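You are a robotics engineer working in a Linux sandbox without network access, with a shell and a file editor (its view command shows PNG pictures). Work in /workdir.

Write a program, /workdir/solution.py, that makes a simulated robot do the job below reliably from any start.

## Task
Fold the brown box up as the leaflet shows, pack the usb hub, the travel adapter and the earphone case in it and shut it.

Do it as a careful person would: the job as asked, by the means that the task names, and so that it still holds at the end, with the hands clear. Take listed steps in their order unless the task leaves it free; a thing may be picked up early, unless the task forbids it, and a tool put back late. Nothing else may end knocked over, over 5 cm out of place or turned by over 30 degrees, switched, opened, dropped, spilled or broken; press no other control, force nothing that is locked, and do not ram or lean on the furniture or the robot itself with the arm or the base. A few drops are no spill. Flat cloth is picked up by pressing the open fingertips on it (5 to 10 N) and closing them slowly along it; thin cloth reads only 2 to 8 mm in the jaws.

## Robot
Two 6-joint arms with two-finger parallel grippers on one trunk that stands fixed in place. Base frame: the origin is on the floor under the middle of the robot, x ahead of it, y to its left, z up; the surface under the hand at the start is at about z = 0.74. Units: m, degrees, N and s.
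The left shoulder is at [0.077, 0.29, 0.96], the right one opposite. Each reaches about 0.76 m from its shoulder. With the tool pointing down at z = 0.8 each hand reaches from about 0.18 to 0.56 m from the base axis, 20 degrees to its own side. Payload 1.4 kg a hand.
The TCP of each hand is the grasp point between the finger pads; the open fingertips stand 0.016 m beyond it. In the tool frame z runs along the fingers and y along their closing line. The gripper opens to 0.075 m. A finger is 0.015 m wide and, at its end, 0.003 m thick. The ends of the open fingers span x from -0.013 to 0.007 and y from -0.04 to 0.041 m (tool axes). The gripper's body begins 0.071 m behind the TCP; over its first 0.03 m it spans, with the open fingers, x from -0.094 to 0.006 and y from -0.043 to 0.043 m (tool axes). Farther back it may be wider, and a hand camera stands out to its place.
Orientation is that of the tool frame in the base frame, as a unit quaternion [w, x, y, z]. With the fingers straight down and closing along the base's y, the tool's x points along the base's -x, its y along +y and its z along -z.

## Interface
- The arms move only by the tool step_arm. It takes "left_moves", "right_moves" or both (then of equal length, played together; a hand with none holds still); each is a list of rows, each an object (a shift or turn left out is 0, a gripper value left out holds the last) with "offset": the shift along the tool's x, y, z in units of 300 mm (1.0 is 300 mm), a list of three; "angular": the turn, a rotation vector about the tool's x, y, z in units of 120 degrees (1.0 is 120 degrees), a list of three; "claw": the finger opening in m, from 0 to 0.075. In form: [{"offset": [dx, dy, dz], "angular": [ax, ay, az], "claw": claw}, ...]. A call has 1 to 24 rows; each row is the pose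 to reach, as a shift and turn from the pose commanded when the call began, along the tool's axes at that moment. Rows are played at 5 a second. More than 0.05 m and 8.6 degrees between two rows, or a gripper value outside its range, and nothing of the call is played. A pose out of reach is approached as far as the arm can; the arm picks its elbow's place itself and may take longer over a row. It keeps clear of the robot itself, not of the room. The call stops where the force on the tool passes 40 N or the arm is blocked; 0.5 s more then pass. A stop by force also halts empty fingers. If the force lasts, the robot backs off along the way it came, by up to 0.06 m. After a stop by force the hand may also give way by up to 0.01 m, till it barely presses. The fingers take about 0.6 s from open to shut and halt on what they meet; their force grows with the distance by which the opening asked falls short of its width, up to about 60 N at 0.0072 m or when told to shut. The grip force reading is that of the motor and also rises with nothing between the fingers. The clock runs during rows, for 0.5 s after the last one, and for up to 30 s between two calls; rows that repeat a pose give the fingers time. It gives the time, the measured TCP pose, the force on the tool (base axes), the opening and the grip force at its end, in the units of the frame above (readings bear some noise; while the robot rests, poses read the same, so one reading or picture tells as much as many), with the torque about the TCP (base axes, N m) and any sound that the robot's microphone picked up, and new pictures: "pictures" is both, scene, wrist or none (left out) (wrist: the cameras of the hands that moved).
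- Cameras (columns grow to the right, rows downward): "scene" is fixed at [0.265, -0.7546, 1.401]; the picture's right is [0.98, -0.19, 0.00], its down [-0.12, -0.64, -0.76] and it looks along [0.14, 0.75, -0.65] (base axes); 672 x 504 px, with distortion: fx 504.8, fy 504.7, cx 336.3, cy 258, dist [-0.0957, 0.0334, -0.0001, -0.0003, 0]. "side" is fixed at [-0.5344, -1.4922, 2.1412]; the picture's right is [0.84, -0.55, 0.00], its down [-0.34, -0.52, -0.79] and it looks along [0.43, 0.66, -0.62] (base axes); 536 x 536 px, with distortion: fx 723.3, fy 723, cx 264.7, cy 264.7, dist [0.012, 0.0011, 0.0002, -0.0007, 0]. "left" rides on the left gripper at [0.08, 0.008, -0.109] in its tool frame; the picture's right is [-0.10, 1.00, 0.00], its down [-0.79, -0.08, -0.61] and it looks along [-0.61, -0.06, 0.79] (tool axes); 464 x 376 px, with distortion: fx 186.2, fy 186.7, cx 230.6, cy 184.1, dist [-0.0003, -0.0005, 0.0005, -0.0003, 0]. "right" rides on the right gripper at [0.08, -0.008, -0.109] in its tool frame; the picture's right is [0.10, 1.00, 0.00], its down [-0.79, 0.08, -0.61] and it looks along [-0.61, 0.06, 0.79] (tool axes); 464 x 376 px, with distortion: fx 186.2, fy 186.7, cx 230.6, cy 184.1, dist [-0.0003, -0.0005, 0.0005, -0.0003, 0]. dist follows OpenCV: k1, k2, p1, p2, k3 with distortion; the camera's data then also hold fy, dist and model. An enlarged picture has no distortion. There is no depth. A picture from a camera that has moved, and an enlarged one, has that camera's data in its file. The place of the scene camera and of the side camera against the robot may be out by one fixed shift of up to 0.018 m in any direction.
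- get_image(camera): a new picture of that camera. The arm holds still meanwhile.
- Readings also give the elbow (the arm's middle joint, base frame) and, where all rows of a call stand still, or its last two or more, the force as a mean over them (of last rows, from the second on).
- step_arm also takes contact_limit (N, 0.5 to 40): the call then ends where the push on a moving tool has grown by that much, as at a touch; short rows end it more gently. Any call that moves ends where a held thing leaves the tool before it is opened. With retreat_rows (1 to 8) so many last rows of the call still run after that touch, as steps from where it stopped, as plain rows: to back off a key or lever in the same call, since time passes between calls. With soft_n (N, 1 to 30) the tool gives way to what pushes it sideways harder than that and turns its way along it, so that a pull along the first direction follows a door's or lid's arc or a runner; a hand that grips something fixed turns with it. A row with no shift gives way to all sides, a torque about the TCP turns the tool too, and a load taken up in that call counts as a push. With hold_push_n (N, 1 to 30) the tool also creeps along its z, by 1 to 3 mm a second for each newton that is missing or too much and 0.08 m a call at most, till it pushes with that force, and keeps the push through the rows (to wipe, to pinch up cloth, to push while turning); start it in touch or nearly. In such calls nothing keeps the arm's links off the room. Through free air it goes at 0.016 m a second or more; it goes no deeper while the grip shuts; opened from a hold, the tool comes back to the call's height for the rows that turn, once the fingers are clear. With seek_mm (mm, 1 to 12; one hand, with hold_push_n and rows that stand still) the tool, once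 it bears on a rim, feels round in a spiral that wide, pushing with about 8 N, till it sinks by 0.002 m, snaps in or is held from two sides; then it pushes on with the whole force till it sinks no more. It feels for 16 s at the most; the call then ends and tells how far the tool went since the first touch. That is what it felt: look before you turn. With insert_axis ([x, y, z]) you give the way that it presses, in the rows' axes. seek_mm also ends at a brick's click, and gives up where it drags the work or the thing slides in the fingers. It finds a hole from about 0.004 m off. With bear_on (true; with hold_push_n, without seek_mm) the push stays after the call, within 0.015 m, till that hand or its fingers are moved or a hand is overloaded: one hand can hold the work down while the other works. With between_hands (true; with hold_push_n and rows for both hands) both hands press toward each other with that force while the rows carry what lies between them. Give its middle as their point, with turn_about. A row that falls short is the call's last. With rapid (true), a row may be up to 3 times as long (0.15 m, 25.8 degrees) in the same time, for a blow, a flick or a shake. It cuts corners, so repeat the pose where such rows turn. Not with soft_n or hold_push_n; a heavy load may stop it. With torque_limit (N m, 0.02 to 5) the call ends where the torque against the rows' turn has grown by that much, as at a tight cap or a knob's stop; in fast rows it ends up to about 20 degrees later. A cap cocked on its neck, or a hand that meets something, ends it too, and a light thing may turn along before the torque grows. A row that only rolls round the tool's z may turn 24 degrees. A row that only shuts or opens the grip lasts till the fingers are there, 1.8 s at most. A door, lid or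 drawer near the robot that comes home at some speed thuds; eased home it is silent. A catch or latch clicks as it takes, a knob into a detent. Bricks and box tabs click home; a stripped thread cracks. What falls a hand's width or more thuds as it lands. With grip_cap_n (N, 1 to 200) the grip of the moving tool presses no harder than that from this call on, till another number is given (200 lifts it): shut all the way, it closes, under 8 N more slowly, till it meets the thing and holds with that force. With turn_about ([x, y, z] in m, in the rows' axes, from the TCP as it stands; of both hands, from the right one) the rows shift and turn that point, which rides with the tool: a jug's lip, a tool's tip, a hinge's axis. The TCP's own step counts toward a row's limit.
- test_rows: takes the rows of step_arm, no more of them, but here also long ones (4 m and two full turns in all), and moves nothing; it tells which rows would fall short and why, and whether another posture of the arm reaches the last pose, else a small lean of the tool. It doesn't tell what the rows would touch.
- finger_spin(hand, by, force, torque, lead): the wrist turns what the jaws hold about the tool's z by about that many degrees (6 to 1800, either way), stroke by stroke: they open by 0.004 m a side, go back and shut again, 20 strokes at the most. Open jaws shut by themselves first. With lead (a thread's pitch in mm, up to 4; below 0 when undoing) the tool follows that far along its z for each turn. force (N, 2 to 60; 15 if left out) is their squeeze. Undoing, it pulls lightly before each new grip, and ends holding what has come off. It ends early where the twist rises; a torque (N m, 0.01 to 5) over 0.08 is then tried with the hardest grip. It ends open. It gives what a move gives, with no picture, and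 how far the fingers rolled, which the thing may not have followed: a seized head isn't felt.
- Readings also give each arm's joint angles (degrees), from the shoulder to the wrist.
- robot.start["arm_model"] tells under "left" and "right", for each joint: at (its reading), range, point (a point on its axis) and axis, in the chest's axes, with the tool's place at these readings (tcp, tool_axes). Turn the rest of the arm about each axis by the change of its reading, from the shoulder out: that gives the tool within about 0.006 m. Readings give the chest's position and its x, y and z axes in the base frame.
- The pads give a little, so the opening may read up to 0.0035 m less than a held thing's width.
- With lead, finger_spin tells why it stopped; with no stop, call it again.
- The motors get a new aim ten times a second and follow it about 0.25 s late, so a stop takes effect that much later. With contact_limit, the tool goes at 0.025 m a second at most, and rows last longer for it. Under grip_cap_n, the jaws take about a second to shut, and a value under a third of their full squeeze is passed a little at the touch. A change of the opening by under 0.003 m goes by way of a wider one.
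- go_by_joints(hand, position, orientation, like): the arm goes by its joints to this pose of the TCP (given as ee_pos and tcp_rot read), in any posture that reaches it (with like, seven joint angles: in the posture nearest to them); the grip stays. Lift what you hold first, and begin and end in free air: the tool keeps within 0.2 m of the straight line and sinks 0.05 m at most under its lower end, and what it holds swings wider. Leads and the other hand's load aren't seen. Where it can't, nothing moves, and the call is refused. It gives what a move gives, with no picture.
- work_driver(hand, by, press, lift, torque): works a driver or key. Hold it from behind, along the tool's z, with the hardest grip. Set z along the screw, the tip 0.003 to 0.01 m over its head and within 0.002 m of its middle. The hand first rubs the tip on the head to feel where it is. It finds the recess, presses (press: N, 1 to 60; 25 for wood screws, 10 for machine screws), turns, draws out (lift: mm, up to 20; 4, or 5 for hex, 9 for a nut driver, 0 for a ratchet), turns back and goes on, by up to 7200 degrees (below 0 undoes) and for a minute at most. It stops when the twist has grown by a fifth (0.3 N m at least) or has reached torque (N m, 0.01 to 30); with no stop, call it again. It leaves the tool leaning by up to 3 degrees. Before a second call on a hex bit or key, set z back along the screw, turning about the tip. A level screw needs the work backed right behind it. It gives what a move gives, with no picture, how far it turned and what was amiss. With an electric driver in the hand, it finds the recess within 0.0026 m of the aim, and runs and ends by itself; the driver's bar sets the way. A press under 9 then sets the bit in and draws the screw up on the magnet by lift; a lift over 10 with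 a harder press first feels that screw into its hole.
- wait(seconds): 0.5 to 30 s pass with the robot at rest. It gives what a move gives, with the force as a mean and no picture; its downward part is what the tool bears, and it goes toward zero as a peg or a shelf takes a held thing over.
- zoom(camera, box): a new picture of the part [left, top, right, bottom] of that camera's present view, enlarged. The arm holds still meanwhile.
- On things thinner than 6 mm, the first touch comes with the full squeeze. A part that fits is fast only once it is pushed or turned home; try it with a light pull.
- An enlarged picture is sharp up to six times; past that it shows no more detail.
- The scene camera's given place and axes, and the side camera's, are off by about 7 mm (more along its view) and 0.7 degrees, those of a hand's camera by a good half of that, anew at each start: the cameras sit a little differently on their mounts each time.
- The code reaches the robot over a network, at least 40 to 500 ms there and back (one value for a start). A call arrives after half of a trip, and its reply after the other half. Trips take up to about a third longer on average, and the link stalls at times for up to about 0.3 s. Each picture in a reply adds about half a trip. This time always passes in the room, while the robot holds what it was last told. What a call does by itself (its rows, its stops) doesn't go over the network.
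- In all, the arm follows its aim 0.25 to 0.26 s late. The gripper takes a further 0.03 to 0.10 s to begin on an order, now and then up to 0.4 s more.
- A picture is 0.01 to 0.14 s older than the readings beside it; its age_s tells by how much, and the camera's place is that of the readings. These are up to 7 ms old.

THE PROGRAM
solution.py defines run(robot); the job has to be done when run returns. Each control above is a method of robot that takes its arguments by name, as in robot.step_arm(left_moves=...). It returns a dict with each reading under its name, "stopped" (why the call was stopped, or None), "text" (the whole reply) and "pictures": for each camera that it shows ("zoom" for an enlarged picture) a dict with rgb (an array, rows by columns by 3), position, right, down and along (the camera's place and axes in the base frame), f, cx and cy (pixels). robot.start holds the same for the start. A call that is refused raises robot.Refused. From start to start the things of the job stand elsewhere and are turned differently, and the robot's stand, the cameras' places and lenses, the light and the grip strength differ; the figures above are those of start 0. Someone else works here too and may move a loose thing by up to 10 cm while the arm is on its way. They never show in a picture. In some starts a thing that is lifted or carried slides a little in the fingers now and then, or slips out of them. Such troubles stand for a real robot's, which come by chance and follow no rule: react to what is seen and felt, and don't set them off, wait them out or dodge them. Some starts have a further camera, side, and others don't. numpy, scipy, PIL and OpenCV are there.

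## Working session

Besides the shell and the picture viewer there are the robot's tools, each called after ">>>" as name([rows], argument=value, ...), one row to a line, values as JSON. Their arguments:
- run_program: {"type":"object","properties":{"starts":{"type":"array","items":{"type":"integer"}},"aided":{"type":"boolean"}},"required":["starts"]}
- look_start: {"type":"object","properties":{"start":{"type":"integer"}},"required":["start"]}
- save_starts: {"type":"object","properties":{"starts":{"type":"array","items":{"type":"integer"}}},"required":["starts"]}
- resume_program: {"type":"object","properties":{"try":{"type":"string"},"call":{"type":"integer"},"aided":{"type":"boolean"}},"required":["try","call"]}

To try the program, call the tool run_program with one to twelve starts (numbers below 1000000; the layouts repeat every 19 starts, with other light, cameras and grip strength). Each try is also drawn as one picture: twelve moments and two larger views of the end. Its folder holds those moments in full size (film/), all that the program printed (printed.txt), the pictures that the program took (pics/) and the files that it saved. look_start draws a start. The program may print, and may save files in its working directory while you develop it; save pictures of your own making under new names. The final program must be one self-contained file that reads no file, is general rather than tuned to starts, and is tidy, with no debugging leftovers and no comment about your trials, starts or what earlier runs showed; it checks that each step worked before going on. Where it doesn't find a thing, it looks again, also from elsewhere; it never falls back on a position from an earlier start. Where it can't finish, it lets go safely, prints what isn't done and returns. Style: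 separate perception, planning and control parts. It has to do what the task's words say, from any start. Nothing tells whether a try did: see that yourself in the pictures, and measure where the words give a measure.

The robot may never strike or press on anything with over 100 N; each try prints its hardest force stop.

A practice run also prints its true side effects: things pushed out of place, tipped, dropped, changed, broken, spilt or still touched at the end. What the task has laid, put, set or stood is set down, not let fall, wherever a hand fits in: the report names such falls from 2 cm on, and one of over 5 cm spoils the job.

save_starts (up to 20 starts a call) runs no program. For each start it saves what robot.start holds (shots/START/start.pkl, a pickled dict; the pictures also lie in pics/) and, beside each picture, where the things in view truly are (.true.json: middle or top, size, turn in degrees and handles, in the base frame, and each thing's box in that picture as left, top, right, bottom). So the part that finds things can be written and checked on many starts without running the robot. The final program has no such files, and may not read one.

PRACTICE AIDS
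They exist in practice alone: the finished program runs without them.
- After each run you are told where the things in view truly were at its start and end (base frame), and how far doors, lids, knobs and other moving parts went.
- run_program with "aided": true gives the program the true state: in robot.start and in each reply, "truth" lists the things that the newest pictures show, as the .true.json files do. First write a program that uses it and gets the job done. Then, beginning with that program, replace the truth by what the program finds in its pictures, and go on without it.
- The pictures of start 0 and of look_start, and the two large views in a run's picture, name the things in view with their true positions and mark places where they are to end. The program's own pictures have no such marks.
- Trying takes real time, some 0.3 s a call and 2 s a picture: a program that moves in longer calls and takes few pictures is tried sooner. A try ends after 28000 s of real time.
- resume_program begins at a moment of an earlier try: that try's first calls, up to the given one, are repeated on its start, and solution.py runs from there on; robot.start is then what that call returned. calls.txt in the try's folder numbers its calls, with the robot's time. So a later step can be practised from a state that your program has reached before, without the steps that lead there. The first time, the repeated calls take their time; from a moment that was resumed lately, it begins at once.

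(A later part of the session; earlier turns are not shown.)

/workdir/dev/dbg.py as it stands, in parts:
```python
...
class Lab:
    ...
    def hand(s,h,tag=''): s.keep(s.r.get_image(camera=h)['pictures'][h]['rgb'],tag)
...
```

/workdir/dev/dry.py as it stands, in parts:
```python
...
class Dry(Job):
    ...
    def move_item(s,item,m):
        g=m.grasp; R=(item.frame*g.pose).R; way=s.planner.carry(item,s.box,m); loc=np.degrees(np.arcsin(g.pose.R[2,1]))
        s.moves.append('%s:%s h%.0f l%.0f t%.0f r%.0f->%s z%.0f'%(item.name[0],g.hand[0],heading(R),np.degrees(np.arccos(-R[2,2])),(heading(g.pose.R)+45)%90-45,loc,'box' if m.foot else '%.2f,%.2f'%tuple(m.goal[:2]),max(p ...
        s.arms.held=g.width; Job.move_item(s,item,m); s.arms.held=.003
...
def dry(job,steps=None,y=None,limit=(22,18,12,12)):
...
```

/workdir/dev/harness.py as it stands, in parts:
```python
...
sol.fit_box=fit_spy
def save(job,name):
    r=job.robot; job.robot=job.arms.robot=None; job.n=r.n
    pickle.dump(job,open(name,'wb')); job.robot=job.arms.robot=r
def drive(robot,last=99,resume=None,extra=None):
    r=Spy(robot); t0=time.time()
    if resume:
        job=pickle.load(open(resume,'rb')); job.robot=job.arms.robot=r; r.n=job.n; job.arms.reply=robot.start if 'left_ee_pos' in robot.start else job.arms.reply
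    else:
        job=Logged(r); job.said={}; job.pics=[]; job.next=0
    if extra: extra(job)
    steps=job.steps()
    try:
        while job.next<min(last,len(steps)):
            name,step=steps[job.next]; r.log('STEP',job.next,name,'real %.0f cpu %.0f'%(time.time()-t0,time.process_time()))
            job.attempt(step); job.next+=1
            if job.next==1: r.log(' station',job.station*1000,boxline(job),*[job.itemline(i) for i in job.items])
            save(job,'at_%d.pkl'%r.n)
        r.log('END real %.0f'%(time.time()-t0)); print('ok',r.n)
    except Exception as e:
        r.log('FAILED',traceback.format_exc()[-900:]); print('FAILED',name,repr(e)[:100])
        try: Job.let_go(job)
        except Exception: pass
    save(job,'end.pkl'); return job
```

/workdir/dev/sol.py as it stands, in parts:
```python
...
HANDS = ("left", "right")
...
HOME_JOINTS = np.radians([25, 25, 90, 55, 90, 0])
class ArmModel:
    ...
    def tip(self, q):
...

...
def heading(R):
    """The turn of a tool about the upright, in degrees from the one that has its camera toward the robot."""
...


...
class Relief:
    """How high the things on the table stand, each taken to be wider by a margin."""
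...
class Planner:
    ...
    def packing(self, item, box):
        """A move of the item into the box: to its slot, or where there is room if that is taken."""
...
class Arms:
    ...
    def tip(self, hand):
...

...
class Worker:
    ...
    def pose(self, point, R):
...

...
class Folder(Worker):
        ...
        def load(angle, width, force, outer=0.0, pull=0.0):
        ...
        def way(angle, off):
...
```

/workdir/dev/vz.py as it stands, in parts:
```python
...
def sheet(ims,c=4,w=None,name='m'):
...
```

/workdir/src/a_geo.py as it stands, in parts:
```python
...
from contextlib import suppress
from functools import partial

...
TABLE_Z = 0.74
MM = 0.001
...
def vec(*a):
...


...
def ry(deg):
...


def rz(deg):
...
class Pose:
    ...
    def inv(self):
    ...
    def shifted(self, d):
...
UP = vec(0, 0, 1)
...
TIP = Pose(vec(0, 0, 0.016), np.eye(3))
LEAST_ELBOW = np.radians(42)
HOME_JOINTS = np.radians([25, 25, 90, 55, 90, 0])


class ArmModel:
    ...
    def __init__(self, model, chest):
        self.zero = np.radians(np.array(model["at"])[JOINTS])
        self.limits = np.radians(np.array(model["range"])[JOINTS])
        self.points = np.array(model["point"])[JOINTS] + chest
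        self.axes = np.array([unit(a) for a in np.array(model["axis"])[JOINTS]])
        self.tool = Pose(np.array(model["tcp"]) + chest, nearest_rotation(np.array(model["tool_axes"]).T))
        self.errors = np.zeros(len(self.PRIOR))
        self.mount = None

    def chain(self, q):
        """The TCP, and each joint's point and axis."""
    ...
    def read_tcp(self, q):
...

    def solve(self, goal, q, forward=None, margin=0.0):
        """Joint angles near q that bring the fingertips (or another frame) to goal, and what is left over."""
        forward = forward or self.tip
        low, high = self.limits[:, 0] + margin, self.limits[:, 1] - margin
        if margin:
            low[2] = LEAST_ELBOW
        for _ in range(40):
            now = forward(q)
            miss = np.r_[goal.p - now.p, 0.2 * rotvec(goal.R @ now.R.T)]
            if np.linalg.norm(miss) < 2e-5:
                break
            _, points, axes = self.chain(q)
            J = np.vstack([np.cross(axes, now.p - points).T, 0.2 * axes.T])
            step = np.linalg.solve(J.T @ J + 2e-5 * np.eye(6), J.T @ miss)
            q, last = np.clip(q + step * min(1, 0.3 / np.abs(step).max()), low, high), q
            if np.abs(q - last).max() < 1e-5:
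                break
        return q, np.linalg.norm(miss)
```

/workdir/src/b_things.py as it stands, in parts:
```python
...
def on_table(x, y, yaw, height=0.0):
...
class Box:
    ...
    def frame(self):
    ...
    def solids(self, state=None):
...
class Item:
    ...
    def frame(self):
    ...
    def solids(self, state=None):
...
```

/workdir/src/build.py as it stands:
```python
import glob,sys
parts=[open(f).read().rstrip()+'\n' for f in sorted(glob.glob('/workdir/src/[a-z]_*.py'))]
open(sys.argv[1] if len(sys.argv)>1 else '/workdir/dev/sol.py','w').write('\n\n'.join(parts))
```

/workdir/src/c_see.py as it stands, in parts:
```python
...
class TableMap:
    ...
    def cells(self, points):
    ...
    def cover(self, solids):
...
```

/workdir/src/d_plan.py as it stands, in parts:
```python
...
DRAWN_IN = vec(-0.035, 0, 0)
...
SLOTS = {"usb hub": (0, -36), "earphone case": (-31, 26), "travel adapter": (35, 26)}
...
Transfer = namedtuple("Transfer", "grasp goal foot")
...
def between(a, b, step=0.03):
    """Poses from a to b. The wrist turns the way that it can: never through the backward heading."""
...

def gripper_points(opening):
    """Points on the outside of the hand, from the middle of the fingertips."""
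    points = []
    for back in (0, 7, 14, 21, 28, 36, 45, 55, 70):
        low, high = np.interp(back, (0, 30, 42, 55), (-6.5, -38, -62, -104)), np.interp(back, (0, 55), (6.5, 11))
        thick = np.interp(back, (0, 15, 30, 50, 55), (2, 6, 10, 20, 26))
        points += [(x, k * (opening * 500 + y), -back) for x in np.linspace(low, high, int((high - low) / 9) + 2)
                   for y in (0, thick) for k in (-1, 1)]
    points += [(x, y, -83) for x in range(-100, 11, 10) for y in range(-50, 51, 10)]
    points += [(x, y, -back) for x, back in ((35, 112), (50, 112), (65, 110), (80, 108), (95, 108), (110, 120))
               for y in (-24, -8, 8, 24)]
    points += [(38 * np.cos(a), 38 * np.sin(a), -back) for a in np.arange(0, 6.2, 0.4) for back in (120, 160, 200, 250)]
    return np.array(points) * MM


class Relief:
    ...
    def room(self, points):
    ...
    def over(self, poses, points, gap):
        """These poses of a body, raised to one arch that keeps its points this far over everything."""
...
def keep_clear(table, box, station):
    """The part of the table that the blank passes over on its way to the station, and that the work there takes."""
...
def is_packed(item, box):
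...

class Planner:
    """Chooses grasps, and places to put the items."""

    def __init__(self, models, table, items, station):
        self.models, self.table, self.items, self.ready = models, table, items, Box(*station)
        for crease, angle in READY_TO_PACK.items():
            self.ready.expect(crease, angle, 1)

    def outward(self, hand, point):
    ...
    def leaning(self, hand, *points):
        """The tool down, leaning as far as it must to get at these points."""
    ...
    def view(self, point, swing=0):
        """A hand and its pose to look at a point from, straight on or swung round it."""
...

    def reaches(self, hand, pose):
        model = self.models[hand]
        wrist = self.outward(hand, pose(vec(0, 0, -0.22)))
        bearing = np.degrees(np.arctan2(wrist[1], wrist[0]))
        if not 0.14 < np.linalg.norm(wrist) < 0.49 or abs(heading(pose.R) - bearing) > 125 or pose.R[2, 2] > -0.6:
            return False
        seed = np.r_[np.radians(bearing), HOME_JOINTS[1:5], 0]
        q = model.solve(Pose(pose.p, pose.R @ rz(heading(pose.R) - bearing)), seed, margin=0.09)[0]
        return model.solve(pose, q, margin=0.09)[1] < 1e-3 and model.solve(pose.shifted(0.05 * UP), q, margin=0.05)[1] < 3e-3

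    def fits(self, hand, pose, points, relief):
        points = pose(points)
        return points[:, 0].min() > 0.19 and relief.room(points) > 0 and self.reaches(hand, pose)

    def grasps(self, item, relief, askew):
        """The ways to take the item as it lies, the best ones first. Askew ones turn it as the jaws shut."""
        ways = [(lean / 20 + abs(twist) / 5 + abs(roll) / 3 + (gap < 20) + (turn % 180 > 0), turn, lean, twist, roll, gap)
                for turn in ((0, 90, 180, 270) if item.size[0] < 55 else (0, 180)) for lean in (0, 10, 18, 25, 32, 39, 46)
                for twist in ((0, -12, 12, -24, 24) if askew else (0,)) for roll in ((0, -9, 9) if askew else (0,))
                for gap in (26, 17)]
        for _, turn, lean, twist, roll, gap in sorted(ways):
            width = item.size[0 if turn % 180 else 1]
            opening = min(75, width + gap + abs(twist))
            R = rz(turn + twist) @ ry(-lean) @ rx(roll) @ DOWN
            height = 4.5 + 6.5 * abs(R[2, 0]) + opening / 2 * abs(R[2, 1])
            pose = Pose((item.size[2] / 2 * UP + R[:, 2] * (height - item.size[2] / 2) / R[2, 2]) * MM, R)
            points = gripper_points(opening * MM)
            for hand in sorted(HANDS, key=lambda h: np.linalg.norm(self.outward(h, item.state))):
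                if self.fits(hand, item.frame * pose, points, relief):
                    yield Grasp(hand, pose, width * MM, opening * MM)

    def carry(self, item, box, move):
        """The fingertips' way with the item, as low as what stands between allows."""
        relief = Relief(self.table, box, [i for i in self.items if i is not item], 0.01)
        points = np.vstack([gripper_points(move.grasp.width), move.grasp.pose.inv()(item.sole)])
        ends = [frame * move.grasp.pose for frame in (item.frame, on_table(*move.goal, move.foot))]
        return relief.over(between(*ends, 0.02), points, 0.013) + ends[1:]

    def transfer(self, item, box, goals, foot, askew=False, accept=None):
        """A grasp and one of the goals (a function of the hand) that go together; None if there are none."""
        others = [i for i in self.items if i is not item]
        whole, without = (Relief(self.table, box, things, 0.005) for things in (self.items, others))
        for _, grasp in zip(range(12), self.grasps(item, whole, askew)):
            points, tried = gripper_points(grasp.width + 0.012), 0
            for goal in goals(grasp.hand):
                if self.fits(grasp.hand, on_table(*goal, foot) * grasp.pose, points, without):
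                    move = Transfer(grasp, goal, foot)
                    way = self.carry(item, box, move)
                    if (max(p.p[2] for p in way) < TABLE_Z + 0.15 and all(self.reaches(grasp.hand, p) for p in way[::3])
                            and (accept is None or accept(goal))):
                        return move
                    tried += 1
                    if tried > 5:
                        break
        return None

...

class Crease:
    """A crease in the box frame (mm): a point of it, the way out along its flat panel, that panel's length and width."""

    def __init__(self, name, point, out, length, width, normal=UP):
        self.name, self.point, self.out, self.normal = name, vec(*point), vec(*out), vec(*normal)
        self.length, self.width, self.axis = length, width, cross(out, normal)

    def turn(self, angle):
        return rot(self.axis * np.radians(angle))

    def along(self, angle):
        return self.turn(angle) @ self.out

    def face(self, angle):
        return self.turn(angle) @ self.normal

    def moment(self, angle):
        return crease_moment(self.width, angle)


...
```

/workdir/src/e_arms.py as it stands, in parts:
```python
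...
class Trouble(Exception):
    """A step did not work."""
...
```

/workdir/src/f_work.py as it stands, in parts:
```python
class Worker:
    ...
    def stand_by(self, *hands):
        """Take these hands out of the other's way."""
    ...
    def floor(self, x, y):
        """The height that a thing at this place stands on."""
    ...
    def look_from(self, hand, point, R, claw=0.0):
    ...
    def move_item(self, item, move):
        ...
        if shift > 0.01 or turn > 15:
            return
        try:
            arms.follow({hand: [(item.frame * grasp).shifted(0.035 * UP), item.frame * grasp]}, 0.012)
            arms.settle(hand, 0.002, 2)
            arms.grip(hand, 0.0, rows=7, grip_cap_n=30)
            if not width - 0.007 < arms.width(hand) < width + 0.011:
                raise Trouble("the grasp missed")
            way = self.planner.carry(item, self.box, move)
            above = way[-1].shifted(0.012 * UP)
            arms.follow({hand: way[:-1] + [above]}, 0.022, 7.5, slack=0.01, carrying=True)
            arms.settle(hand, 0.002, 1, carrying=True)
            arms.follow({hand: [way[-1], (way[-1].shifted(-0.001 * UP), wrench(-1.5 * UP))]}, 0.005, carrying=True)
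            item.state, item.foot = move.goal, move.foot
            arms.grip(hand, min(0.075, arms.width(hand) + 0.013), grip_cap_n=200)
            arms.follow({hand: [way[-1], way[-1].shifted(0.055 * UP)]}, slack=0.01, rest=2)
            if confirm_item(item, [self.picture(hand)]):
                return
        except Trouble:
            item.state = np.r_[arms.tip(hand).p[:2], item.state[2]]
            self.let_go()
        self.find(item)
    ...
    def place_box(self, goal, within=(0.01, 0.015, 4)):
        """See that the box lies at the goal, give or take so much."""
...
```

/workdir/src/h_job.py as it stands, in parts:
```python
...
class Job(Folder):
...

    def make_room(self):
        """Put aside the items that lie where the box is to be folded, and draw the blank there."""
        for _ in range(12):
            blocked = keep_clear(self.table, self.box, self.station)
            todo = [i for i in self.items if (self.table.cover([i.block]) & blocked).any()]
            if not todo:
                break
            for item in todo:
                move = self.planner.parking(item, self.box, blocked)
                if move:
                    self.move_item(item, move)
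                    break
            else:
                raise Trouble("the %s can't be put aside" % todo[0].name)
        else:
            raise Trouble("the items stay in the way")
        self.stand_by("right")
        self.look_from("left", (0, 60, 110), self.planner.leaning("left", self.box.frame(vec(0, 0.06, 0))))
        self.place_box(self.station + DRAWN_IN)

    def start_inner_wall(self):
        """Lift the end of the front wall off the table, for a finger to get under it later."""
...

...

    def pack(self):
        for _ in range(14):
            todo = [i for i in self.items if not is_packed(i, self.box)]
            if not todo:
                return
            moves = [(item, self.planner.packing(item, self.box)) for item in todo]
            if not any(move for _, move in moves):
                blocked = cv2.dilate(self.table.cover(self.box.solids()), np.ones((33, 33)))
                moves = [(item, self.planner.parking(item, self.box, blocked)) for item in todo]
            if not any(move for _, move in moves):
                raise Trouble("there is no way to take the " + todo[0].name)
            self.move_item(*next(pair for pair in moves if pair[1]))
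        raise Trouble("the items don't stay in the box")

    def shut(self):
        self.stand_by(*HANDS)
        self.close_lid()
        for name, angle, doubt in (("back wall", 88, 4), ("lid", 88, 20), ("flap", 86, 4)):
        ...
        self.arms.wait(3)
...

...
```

```bash
cd /workdir/dev; timeout -s INT 40 python -u dry.py 0.05 2>&1 | tail -25 | cut -c1-200
```

```text
    return (self.transfer(item, box, goals, 0.0, True, lambda goal: self.packable(item, goal))
                                                                    ~~~~~~~~~~~~~^^^^^^^^^^^^
  File "/workdir/dev/sol.py", line 934, in packable
    found = self.packing(item, self.ready)
  File "/workdir/dev/sol.py", line 927, in packing
    return self.transfer(item, box, lambda hand: goals, 0.003)
           ~~~~~~~~~~~~~^^^^^^^^^^^^^^^^^^^^^^^^^^^^^^^^^^^^^^
  File "/workdir/dev/sol.py", line 902, in transfer
    for _, grasp in zip(range(12), self.grasps(item, whole, askew)):
                    ~~~^^^^^^^^^^^^^^^^^^^^^^^^^^^^^^^^^^^^^^^^^^^^
  File "/workdir/dev/sol.py", line 888, in grasps
    if self.fits(hand, item.frame * pose, points, relief):
       ~~~~~~~~~^^^^^^^^^^^^^^^^^^^^^^^^^^^^^^^^^^^^^^^^^
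  File "/workdir/dev/sol.py", line 872, in fits
    return points[:, 0].min() > 0.19 and relief.room(points) > 0 and self.reaches(hand, pose)
                                                                     ~~~~~~~~~~~~^^^^^^^^^^^^
  File "/workdir/dev/sol.py", line 868, in reaches
    return model.solve(pose, q, margin=0.09)[1] < 1e-3 and model.solve(pose.shifted(0.05 * UP), q, margin=0.05)[1] < 3e-3
           ~~~~~~~~~~~^^^^^^^^^^^^^^^^^^^^^^
  File "/workdir/dev/sol.py", line 182, in solve
    step = np.linalg.solve(J.T @ J + 2e-5 * np.eye(6), J.T @ miss)
    def _solve_dispatcher(a, b):
    
KeyboardInterrupt
```

```bash
cd /workdir/dev; python - <<'E'
from harness import *
import glob
np.set_printoptions(precision=4)
j=pickle.load(open(glob.glob('/workdir/runs/087_start0/at_*.pkl')[0],'rb'))
for h in HANDS:
    m=j.arms.model[h]; t,p,a=m.chain(np.zeros(6)); print(h,p,a,t.p,t.R,np.degrees(m.limits).T,sep='\n')
t=time.time()
for i in range(100): m.tip(HOME_JOINTS)
print((time.time()-t)*10,'ms')
E
```

```text
left
[[ 0.06    0.3     0.9191]
 [ 0.08    0.3     0.96  ]
 [ 0.0801  0.3     1.224 ]
 [ 0.0201  0.3     1.4689]
 [-0.0195  0.3     1.5428]
 [ 0.02    0.2646  1.5428]]
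[[ 0.      0.     -1.    ]
 [-0.0001  1.      0.    ]
 [-0.0001  1.      0.    ]
 [-0.0001  1.      0.    ]
 [-1.     -0.      0.0001]
 [ 0.      1.      0.0001]]
[0.0641 0.1337 1.5428]
[[ 1.     -0.     -0.    ]
 [-0.     -0.0001 -1.    ]
 [ 0.      1.     -0.0001]]
[[-148.  -88.    2.  -88.    2. -118.]
 [ 173.  118.  175.   88.  178.  118.]]
right
[[ 0.06   -0.3     0.9191]
 [ 0.08   -0.2999  0.96  ]
 [ 0.08   -0.3     1.224 ]
 [ 0.0201 -0.3     1.469 ]
 [-0.0194 -0.3     1.543 ]
 [ 0.0201 -0.2647  1.5431]]
[[ 0.      0.      1.    ]
 [-0.0001  1.      0.    ]
 [-0.0001  1.      0.    ]
 [-0.0001  1.      0.    ]
 [ 1.      0.0001  0.0001]
 [-0.0001  1.      0.    ]]
[ 0.0641 -0.1337  1.5431]
[[ 1.      0.0001 -0.0001]
 [ 0.0001  0.0001  1.    ]
 [ 0.0001 -1.      0.0001]]
[[-148.  -88.    2.  -88.    2. -118.]
 [ 173.  118.  175.   88.  178.  118.]]
0.18337249755859375 ms
```

```bash
cd /workdir; python - <<'E'
s=open('src/a_geo.py').read()
s=s.replace('''        self.mount = None
''','''        self.mount, self.upright = None, self.chain(np.zeros(6))
''')
s=s.replace('''    def solve(self, goal''','''    def posture(self, goal):
        """The joint angles, elbow up, at which the motors read the TCP at the goal; the arm is stretched if it is too far."""
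        tcp, points, axes = self.upright
        wrist = goal(tcp.inv()(vec(points[5, 0], points[0, 1], points[5, 2]))) - (*points[0, :2], points[1, 2])
        bearing = np.degrees(np.arctan2(wrist[1], wrist[0]))
        tool = rz(-bearing) @ goal.R
        pitch = np.arctan2(tool[0, 2], tool[2, 2]) % (2 * np.pi)
        (_, _, upper), (back, _, along), link = points[2] - points[1], points[3] - points[2], points[5, 2] - points[3, 2]
        out = np.hypot(*wrist[:2]) - (points[1, 0] - points[0, 0]) - link * np.sin(pitch)
        up, fore = wrist[2] - link * np.cos(pitch), np.hypot(back, along)
        bend = np.arccos(np.clip((out ** 2 + up ** 2 - upper ** 2 - fore ** 2) / (2 * upper * fore), -1, 1))
        shoulder = np.arctan2(out, up) - np.arctan2(fore * np.sin(bend), upper + fore * np.cos(bend))
        elbow = bend - np.arctan2(back, along)
        M = ry(-np.degrees(pitch)) @ tool @ tcp.R.T
        return vec(np.radians(bearing) * axes[0, 2], shoulder, elbow, pitch - shoulder - elbow,
                   np.arctan2(axes[4, 0] * M[2, 1], M[1, 1]), np.arctan2(M[0, 2], M[0, 0]))

    def reaches(self, goal, margin=0.09):
        """Whether the fingertips get to the goal with every joint this far from its ends."""
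        q = self.posture(goal * TIP.inv())
        if (np.abs(q - self.limits.mean(1)) > np.ptp(self.limits, axis=1) / 2 + 0.15).any():
            return False
        q = self.posture(goal * self.tip(q).inv() * self.read_tcp(q))
        return q[2] > LEAST_ELBOW + margin and (np.abs(q - self.limits.mean(1)) < np.ptp(self.limits, axis=1) / 2 - margin).all()

    def solve(self, goal''')
s=s.replace("HOME_JOINTS = np.radians([25, 25, 90, 55, 90, 0])\n","")
open('src/a_geo.py','w').write(s)
s=open('src/d_plan.py').read()
i=s.index('    def reaches('); j=s.index('    def grasps(')
s=s[:i]+'''    def fits(self, hand, pose, points, relief):
        if np.linalg.norm(self.outward(hand, pose(vec(0, 0, -0.25)))) > 0.5:
            return False
        points, model = pose(points), self.models[hand]
        return (points[:, 0].min() > 0.19 and relief.room(points) > 0 and model.reaches(pose)
                and model.reaches(pose.shifted(0.05 * UP), 0.05))

'''+s[j:]
s=s.replace('''                    if (max(p.p[2] for p in way) < TABLE_Z + 0.15 and all(self.reaches(grasp.hand, p) for p in way[::3])
''','''                    if (all(p.p[2] < TABLE_Z + 0.15 and self.models[grasp.hand].reaches(p, 0.05) for p in way[::2])
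''')
s=s.replace("def gripper_points(opening):","@cache\ndef gripper_points(opening):")
open('src/d_plan.py','w').write(s)
s=open('src/a_geo.py').read().replace("import partial","import cache, partial"); open('src/a_geo.py','w').write(s)
s=open('dev/harness.py').read()
s=s.replace("def save(job,name):","def loadjob(f):\n    job=pickle.load(open(f,'rb'))\n    for m in job.arms.model.values(): m.upright=m.chain(np.zeros(6))\n    return job\ndef save(job,name):").replace("job=pickle.load(open(resume,'rb'));","job=loadjob(resume);")
open('dev/harness.py','w').write(s)
s=open('dev/dry.py').read().replace("pickle.load(open(glob.glob('/workdir/runs/087_start0/at_*.pkl')[0],'rb'))","loadjob(glob.glob('/workdir/runs/087_start0/at_*.pkl')[0])"); open('dev/dry.py','w').write(s)
E
python src/build.py; cd dev; python - <<'E'
from harness import *
import glob
j=loadjob(glob.glob('/workdir/runs/087_start0/at_*.pkl')[0])
for h in HANDS:
    m=j.arms.model[h]
    for q in ([25,25,90,55,90,0],[-30,50,60,20,60,80],[60,10,120,-20,130,-100]): print(np.degrees(m.posture(m.read_tcp(np.radians(q))))-q)
E
timeout -s INT 100 python -u dry.py 0.05 2>&1 | tail -40 | cut -c1-250
```

```text
[ 0.  0. -0. -0.  0.  0.]
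[-0.   0.  -0.1  0.  -0.   0. ]
[-0.  0. -0.  0. -0. -0.]
[ 0. -0. -0.  0. -0.  0.]
[ 0. -0.  0. -0. -0.  0.]
[ 0. -0.  0. -0.  0.  0.]
    try: S[i][1]()
         ~~~~~~~^^
  File "/workdir/dev/sol.py", line 1784, in pack
    moves = [(item, self.planner.parking(item, self.box, blocked)) for item in todo]
                    ~~~~~~~~~~~~~~~~~~~~^^^^^^^^^^^^^^^^^^^^^^^^^
  File "/workdir/dev/sol.py", line 978, in parking
    return (self.transfer(item, box, goals, 0.0, True, lambda goal: self.packable(item, goal))
            ~~~~~~~~~~~~~^^^^^^^^^^^^^^^^^^^^^^^^^^^^^^^^^^^^^^^^^^^^^^^^^^^^^^^^^^^^^^^^^^^^^
  File "/workdir/dev/sol.py", line 927, in transfer
    and (accept is None or accept(goal))):
                           ~~~~~~^^^^^^
  File "/workdir/dev/sol.py", line 978, in <lambda>
    return (self.transfer(item, box, goals, 0.0, True, lambda goal: self.packable(item, goal))
                                                                    ~~~~~~~~~~~~~^^^^^^^^^^^^
  File "/workdir/dev/sol.py", line 952, in packable
    found = self.packing(item, self.ready)
  File "/workdir/dev/sol.py", line 945, in packing
    return self.transfer(item, box, lambda hand: goals, 0.003)
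           ~~~~~~~~~~~~~^^^^^^^^^^^^^^^^^^^^^^^^^^^^^^^^^^^^^^
  File "/workdir/dev/sol.py", line 926, in transfer
    if (all(p.p[2] < TABLE_Z + 0.15 and self.models[grasp.hand].reaches(p, 0.05) for p in way[::2])
        ~~~^^^^^^^^^^^^^^^^^^^^^^^^^^^^^^^^^^^^^^^^^^^^^^^^^^^^^^^^^^^^^^^^^^^^^^^^^^^^^^^^^^^^^^^^
  File "/workdir/dev/sol.py", line 926, in <genexpr>
    if (all(p.p[2] < TABLE_Z + 0.15 and self.models[grasp.hand].reaches(p, 0.05) for p in way[::2])
                                        ~~~~~~~~~~~~~~~~~~~~~~~~~~~~~~~^^^^^^^^^
  File "/workdir/dev/sol.py", line 190, in reaches
    q = self.posture(goal * self.tip(q).inv() * self.read_tcp(q))
                            ~~~~~~~~^^^
  File "/workdir/dev/sol.py", line 159, in tip
    return self.true_tcp(q) * TIP
           ~~~~~~~~~~~~~^^^
  File "/workdir/dev/sol.py", line 154, in true_tcp
    p = tcp.p + e[16] * unit(points[2] - points[1]) + e[17] * unit(points[3] - points[2])
                                                              ~~~~^^^^^^^^^^^^^^^^^^^^^^^
  File "/workdir/dev/sol.py", line 24, in unit
    return v / np.linalg.norm(v)
               ~~~~~~~~~~~~~~^^^
    sqnorm = x.dot(x)
KeyboardInterrupt
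```

```bash
cd /workdir/dev; cat > t.py <<'E'
from dry import *
j=loadjob(glob.glob('/workdir/runs/087_start0/at_*.pkl')[0])
dry(j,[1],y=0.05); P=j.planner
print([i.state*[1000,1000,1] for i in j.items])
for it in j.items:
    t=time.time(); R=Relief(j.table,P.ready,j.items,.005)
    G=list(zip(range(12),P.grasps(it,R,False)))
    print(it.name,[(g.hand[0],round(heading((it.frame*g.pose).R)),round(np.degrees(np.arccos(-g.pose.R[2,2]))),round(g.opening*1000)) for _,g in G],time.time()-t)
    t=time.time(); m=P.packing(it,P.ready); print(m and (m.grasp.hand,m.goal),time.time()-t)
R=Relief(j.table,P.ready,j.items,.005)
im=cv2.applyColorMap((np.clip(R.heights/.2,0,1)**.6*255).astype(np.uint8)[::-1,::-1].copy(),cv2.COLORMAP_TURBO)[...,::-1].copy(); im[39::40]//=2; im[:,39::40]//=2
sheet([im],1)
E
timeout -s INT 100 python -u t.py 2>&1 | tail -20 | cut -c1-350
```

```text
   JUMP make_room/move_item/travel:1231 left 17
   JUMP make_room/move_item:1360 left 17
 y 0.050 t 94 calls 35 pics 8 cpu 25 u:l h-33 l25 t0 r0->0.47,0.33 z20 | t:l h-82 l39 t0 r0->0.35,0.33 z46 | e:r h85 l10 t0 r0->0.46,-0.40 z22
[array([470., 330., 180.]), array([350., 330., 240.]), array([ 460., -400.,  340.])]
usb hub [('l', 0, 0, 49), ('l', 0, 10, 49), ('l', 0, 18, 49), ('l', 0, 25, 49), ('l', 0, 32, 49)] 0.01141047477722168
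('left', array([  0.4,   0. , 180. ])) 0.025705814361572266
travel adapter [('l', 60, 10, 66), ('l', 60, 18, 66), ('l', 60, 25, 66), ('l', 60, 10, 57), ('l', 60, 32, 66), ('l', 60, 18, 57), ('l', 60, 39, 66), ('l', 60, 25, 57), ('l', 60, 46, 66), ('l', 60, 32, 57), ('l', 60, 39, 57), ('l', 60, 46, 57)] 0.02193474769592285
('left', array([  0.4,   0.1, 180. ])) 0.02756190299987793
earphone case [('r', -20, 0, 70), ('r', -20, 10, 70), ('r', -20, 18, 70), ('r', -20, 0, 61), ('r', -20, 25, 70), ('r', -20, 10, 61), ('r', -20, 32, 70), ('r', -20, 18, 61), ('r', -20, 39, 70), ('r', -20, 25, 61), ('r', -20, 46, 70), ('r', -20, 32, 61)] 0.016551733016967773
None 0.3131115436553955
Traceback (most recent call last):
  File "/workdir/dev/t.py", line 12, in <module>
    sheet([im],1)
    ^^^^^
NameError: name 'sheet' is not defined
```

View /workdir/pics/m.png

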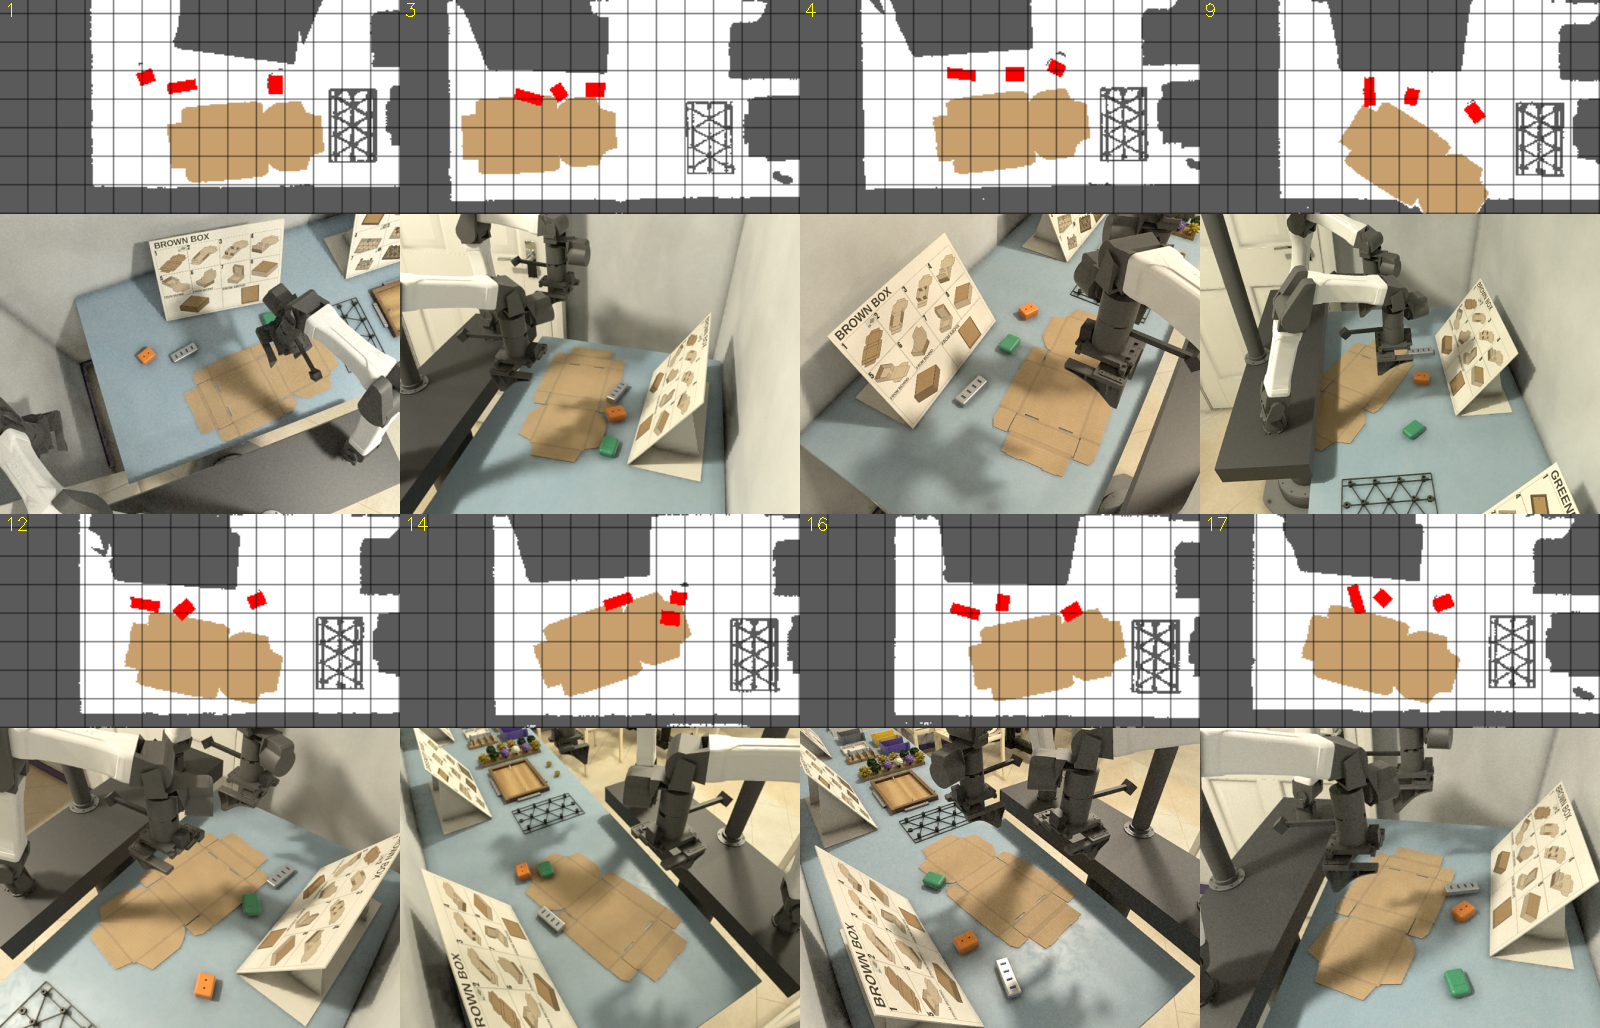

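```bash
cd /workdir; python - <<'E'
s=open('src/d_plan.py').read()
i=s.index('    def transfer('); j=s.index('class Crease')
s=s[:i]+'''    def transfers(self, item, box, goals, foot, askew=True, highest=0.11):
        """The grasps and goals (a function of the hand) that go together, the best ones first."""
        others = [i for i in self.items if i is not item]
        whole, without, wide = (Relief(self.table, box, things, margin)
                                for things, margin in ((self.items, 0.005), (others, 0.005), (others, 0.01)))
        goals, tried = {h: goals(h) for h in HANDS}, {h: 0 for h in HANDS}
        for grasp in self.grasps(item, whole, askew, [h for h in HANDS if len(goals[h])]):
            hand, points = grasp.hand, gripper_points(grasp.width + 0.012)
            tried[hand] += 1
            fitting = (g for g in goals[hand] if self.fits(hand, on_table(*g, foot) * grasp.pose, points, without))
            for goal in islice(fitting, 3 if tried[hand] < 16 else 0):
                move = Transfer(grasp, goal, foot)
                if all(p.p[2] < TABLE_Z + highest and self.models[hand].reaches(p, 0.05)
                       for p in carry(item, move, wide)[::2]):
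                    yield move

    def first(self, item, moves, then):
        """The first of some moves after which there is a next one."""
        state, foot = item.state, item.foot
        for move in islice(moves, 10):
            item.state, item.foot = move.goal, move.foot
            onward = then()
            item.state, item.foot = state, foot
            if onward:
                return move
        return None

    def packing(self, item, box, highest=0.11):
        """A move of the item into the box: to its slot, or where there is room if that is taken."""
        relief = Relief(self.table, box, [i for i in self.items if i is not item], 0.005)
        spots = sorted(((x, y) for x in range(-43, 44, 4) for y in range(-42, 43, 4)),
                       key=lambda s: np.linalg.norm(vec(*s) - SLOTS[item.name]))
        for near in (spots[:13], spots[::3]):
            goals = [np.r_[box.frame(vec(x, y, 0) * MM)[:2], box.state[2] + turn] for x, y in near
                     for turn in (0, 180, 90, 270)[:4 if item.size[0] < 55 or len(near) > 13 else 2]]
            goals = [g for g in goals if relief.room(on_table(*g, 0.005)(item.sole)) > 0
                     and np.abs(box.frame.inv()(on_table(*g)(item.sole))).max() < 0.0665]
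            if goals:
                return next(self.transfers(item, box, lambda hand: goals, 0.003, False, highest), None)
        return None

    def bare_places(self, item, blocked, least_y):
        """For each hand, the places for the item on the bare table outside the blocked part, the handiest first."""
        table = self.table
        taken = blocked | cv2.dilate(table.cover([i.block for i in self.items if i is not item]), np.ones((21, 21)))
        room = cv2.distanceTransform((table.free > taken).view(np.uint8), cv2.DIST_L2, 3) * table.CELL
        places = np.array([(x, y, 0) for x in np.arange(0.27, 0.63, 0.01) for y in np.arange(least_y, 0.5, 0.01)])
        places = places[room[table.cells(places)] > 0.02]
        turns = range(0, 360, 20)
        spots = np.vstack([places + (0, 0, turn) for turn in turns])
        slack = np.concatenate([room[table.cells(places[:, None] + item.sole @ rz(turn).T)].min(1) for turn in turns])
        spots, slack = spots[slack > 0.006], slack[slack > 0.006]

        def goals(hand):
            out = spots[:, :2] - self.models[hand].points[0][:2]
            far = np.linalg.norm(out, axis=1)
            across = np.abs(np.sin(np.radians(spots[:, 2]) - np.arctan2(out[:, 1], out[:, 0])))
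            cost = (np.maximum(far - 0.44, 0) + np.maximum(0.3 - far, 0) - 3 * np.minimum(slack, 0.02) + 0.05 * across
                    + 0.1 * np.linalg.norm(spots[:, :2] - item.state[:2], axis=1))
            order = np.argsort(cost)
            order = order[far[order] < 0.56]
            return spots[np.r_[order[:40], order[40:1200:13]]]
        return goals

    def stowing(self, item, box, blocked):
        """A move of the item to a place beyond the front wall, from where the way into the box is short and low."""
        moves = self.transfers(item, box, self.bare_places(item, blocked, 0.1), 0.0)
        return self.first(item, moves, lambda: self.packing(item, self.ready))

    def handing_over(self, item, box, blocked):
        """A move of the item to a place between the hands, from where it can be stowed."""
        relief = Relief(self.table, box, [i for i in self.items if i is not item], 0.02)
        spots = [vec(x, y, turn) for x in np.arange(0.36, 0.53, 0.02) for y in np.arange(-0.1, 0.13, 0.02)
                 for turn in (0, 180, 90, 270)]
        spots = [s for s in spots if relief.room(on_table(*s, 0.005)(item.sole)) > 0
                 and np.abs(box.frame.inv()(on_table(*s).p)).max() > 0.08]
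        spots.sort(key=lambda s: max(np.linalg.norm(self.outward(h, s)) for h in HANDS) + abs(s[0] - 0.46))
        if not len(self.bare_places(item, blocked, 0.1)("left")):
            return None
        moves = self.transfers(item, box, lambda hand: spots, 0.003)
        return self.first(item, moves, lambda: self.stowing(item, box, blocked))

    def clearing(self, item, box, blocked):
        """A move of the item to any place outside the blocked part."""
        return next(self.transfers(item, box, self.bare_places(item, blocked, -0.5), 0.0), None)


'''+s[j:]
i=s.index('    def carry('); j=s.index('    def transfers(')
s=s[:i]+s[j:]
s=s.replace('''class Planner:''','''def carry(item, move, relief):
    """The fingertips' way with the item, as low as what stands between allows."""
    points = np.vstack([gripper_points(move.grasp.width), move.grasp.pose.inv()(item.sole)])
    ends = [frame * move.grasp.pose for frame in (item.frame, on_table(*move.goal, move.foot))]
    return relief.over(between(*ends, 0.02), points, 0.013) + ends[1:]


class Planner:''')
s=s.replace("def grasps(self, item, relief, askew):","def grasps(self, item, relief, askew, hands):").replace("for hand in sorted(HANDS, key=lambda h: np.linalg.norm(self.outward(h, item.state))):","for hand in sorted(hands, key=lambda h: np.linalg.norm(self.outward(h, item.state))):")
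open('src/d_plan.py','w').write(s)
s=open('src/a_geo.py').read().replace("import cache, partial\n","import cache, partial\nfrom itertools import islice\n"); open('src/a_geo.py','w').write(s)
s=open('src/f_work.py').read()
s=s.replace("way = self.planner.carry(item, self.box, move)","way = carry(item, move, Relief(self.table, self.box, [i for i in self.items if i is not item], 0.01))")
s=s.replace("item.state, item.foot = move.goal, move.foot","item.state, item.foot = move.goal, self.floor(*move.goal[:2])")
open('src/f_work.py','w').write(s)
s=open('src/h_job.py').read()
i=s.index('    def make_room('); j=s.index('    def start_inner_wall')
s=s[:i]+'''    def stow_items(self):
        """Put the items out of the blank's way and, as far as there is room, where they are handy for the packing."""
        plan = self.planner
        for _ in range(16):
            blocked = keep_clear(self.table, self.box, self.station)
            in_way = [i for i in self.items if (self.table.cover([i.block]) & blocked).any()]
            todo = in_way + [i for i in self.items if i not in in_way and not plan.packing(i, plan.ready)]
            moves = ((item, way(item, self.box, blocked)) for way, items in
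                     ((plan.stowing, todo), (plan.handing_over, todo), (plan.clearing, in_way)) for item in items)
            item, move = next((pair for pair in moves if pair[1]), (None, None))
            if not move:
                break
            self.move_item(item, move)
        if in_way:
            raise Trouble("the %s can't be put aside" % in_way[0].name)

    def make_room(self):
        """Clear the place where the box is to be folded, and draw the blank there."""
        self.stow_items()
        self.stand_by("right")
        self.look_from("left", (0, 60, 110), self.planner.leaning("left", self.box.frame(vec(0, 0.06, 0))))
        self.place_box(self.station + DRAWN_IN)
        self.stow_items()

'''+s[j:]
i=s.index('    def pack('); j=s.index('    def shut(')
s=s[:i]+'''    def pack(self):
        plan = self.planner
        for _ in range(14):
            todo = [i for i in self.items if not is_packed(i, self.box)]
            if not todo:
                return
            blocked = cv2.dilate(self.table.cover(self.box.solids()), np.ones((33, 33)))
            ways = (plan.packing, partial(plan.packing, highest=0.2), partial(plan.stowing, blocked=blocked),
                    partial(plan.clearing, blocked=blocked))
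            moves = ((item, way(item, self.box)) for way in ways for item in todo)
            item, move = next((pair for pair in moves if pair[1]), (None, None))
            if not move:
                raise Trouble("there is no way to take the " + todo[0].name)
            self.move_item(item, move)
        raise Trouble("the items don't stay in the box")

'''+s[j:]
open('src/h_job.py','w').write(s)
s=open('dev/dry.py').read().replace("way=s.planner.carry(item,s.box,m)","way=carry(item,m,Relief(s.table,s.box,[i for i in s.items if i is not item],.01))").replace("j>16","j>24"); open('dev/dry.py','w').write(s)
E
python src/build.py; cd dev; timeout -s INT 300 python -u dry.py 0.02 0.05 0.09 2>&1 | tail -40 | cut -c1-350
```

```text
   close lock the front wall lock_front/click_wall:1615 [ 16  43 171 104]
   close lock the front wall lock_front/click_wall:1620 [ 18  39 171 104]
   close lock the front wall lock_front/click_wall:1623 [ 15  39 171 104]
 y 0.020 t 997 calls 356 pics 69 cpu 6 u:l h-33 l25 t0 r0->0.50,0.30 z20 | t:l h-82 l39 t0 r0->0.38,0.30 z25 | e:r h85 l10 t0 r0->box z22 | e:l h0 l10 t0 r0->0.28,0.31 z22 | u:l h-0 l0 t0 r0->box z73 | t:l h-0 l0 t0 r0->box z73 | e:l h-60 l0 t0 r0->box z73
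   close lock the front wall lock_front/click_wall:1615 [ 15  44 171 103]
   close lock the front wall lock_front/click_wall:1620 [ 17  40 171 103]
   close lock the front wall lock_front/click_wall:1623 [ 14  40 171 103]
 y 0.050 t 994 calls 355 pics 69 cpu 5 u:l h-33 l25 t0 r0->0.49,0.33 z20 | t:l h-82 l39 t0 r0->0.38,0.32 z25 | e:r h85 l10 t0 r0->box z22 | e:l h0 l18 t0 r0->0.59,0.25 z23 | u:l h-0 l0 t0 r0->box z73 | t:l h-0 l0 t0 r0->box z73 | e:l h0 l18 t0 r0->box z75
   close lock the front wall lock_front/click_wall:1615 [ 15  44 170 102]
   close lock the front wall lock_front/click_wall:1620 [ 17  41 170 102]
   close lock the front wall lock_front/click_wall:1623 [ 14  41 170 102]
   close raise the back wall raise_back_wall/raise_back:1645 [ 26  13 134  82]
 y 0.090 t 990 calls 355 pics 69 cpu 5 u:l h-33 l25 t0 r0->0.61,0.30 z20 | t:l h-82 l39 t0 r0->0.59,0.22 z22 | e:r h85 l10 t0 r0->box z22 | e:l h0 l25 t0 r0->0.59,0.13 z23 | u:l h-0 l25 t0 r0->box z76 | t:l h-0 l25 t0 r0->box z76 | e:l h0 l25 t0 r0->box z70
```

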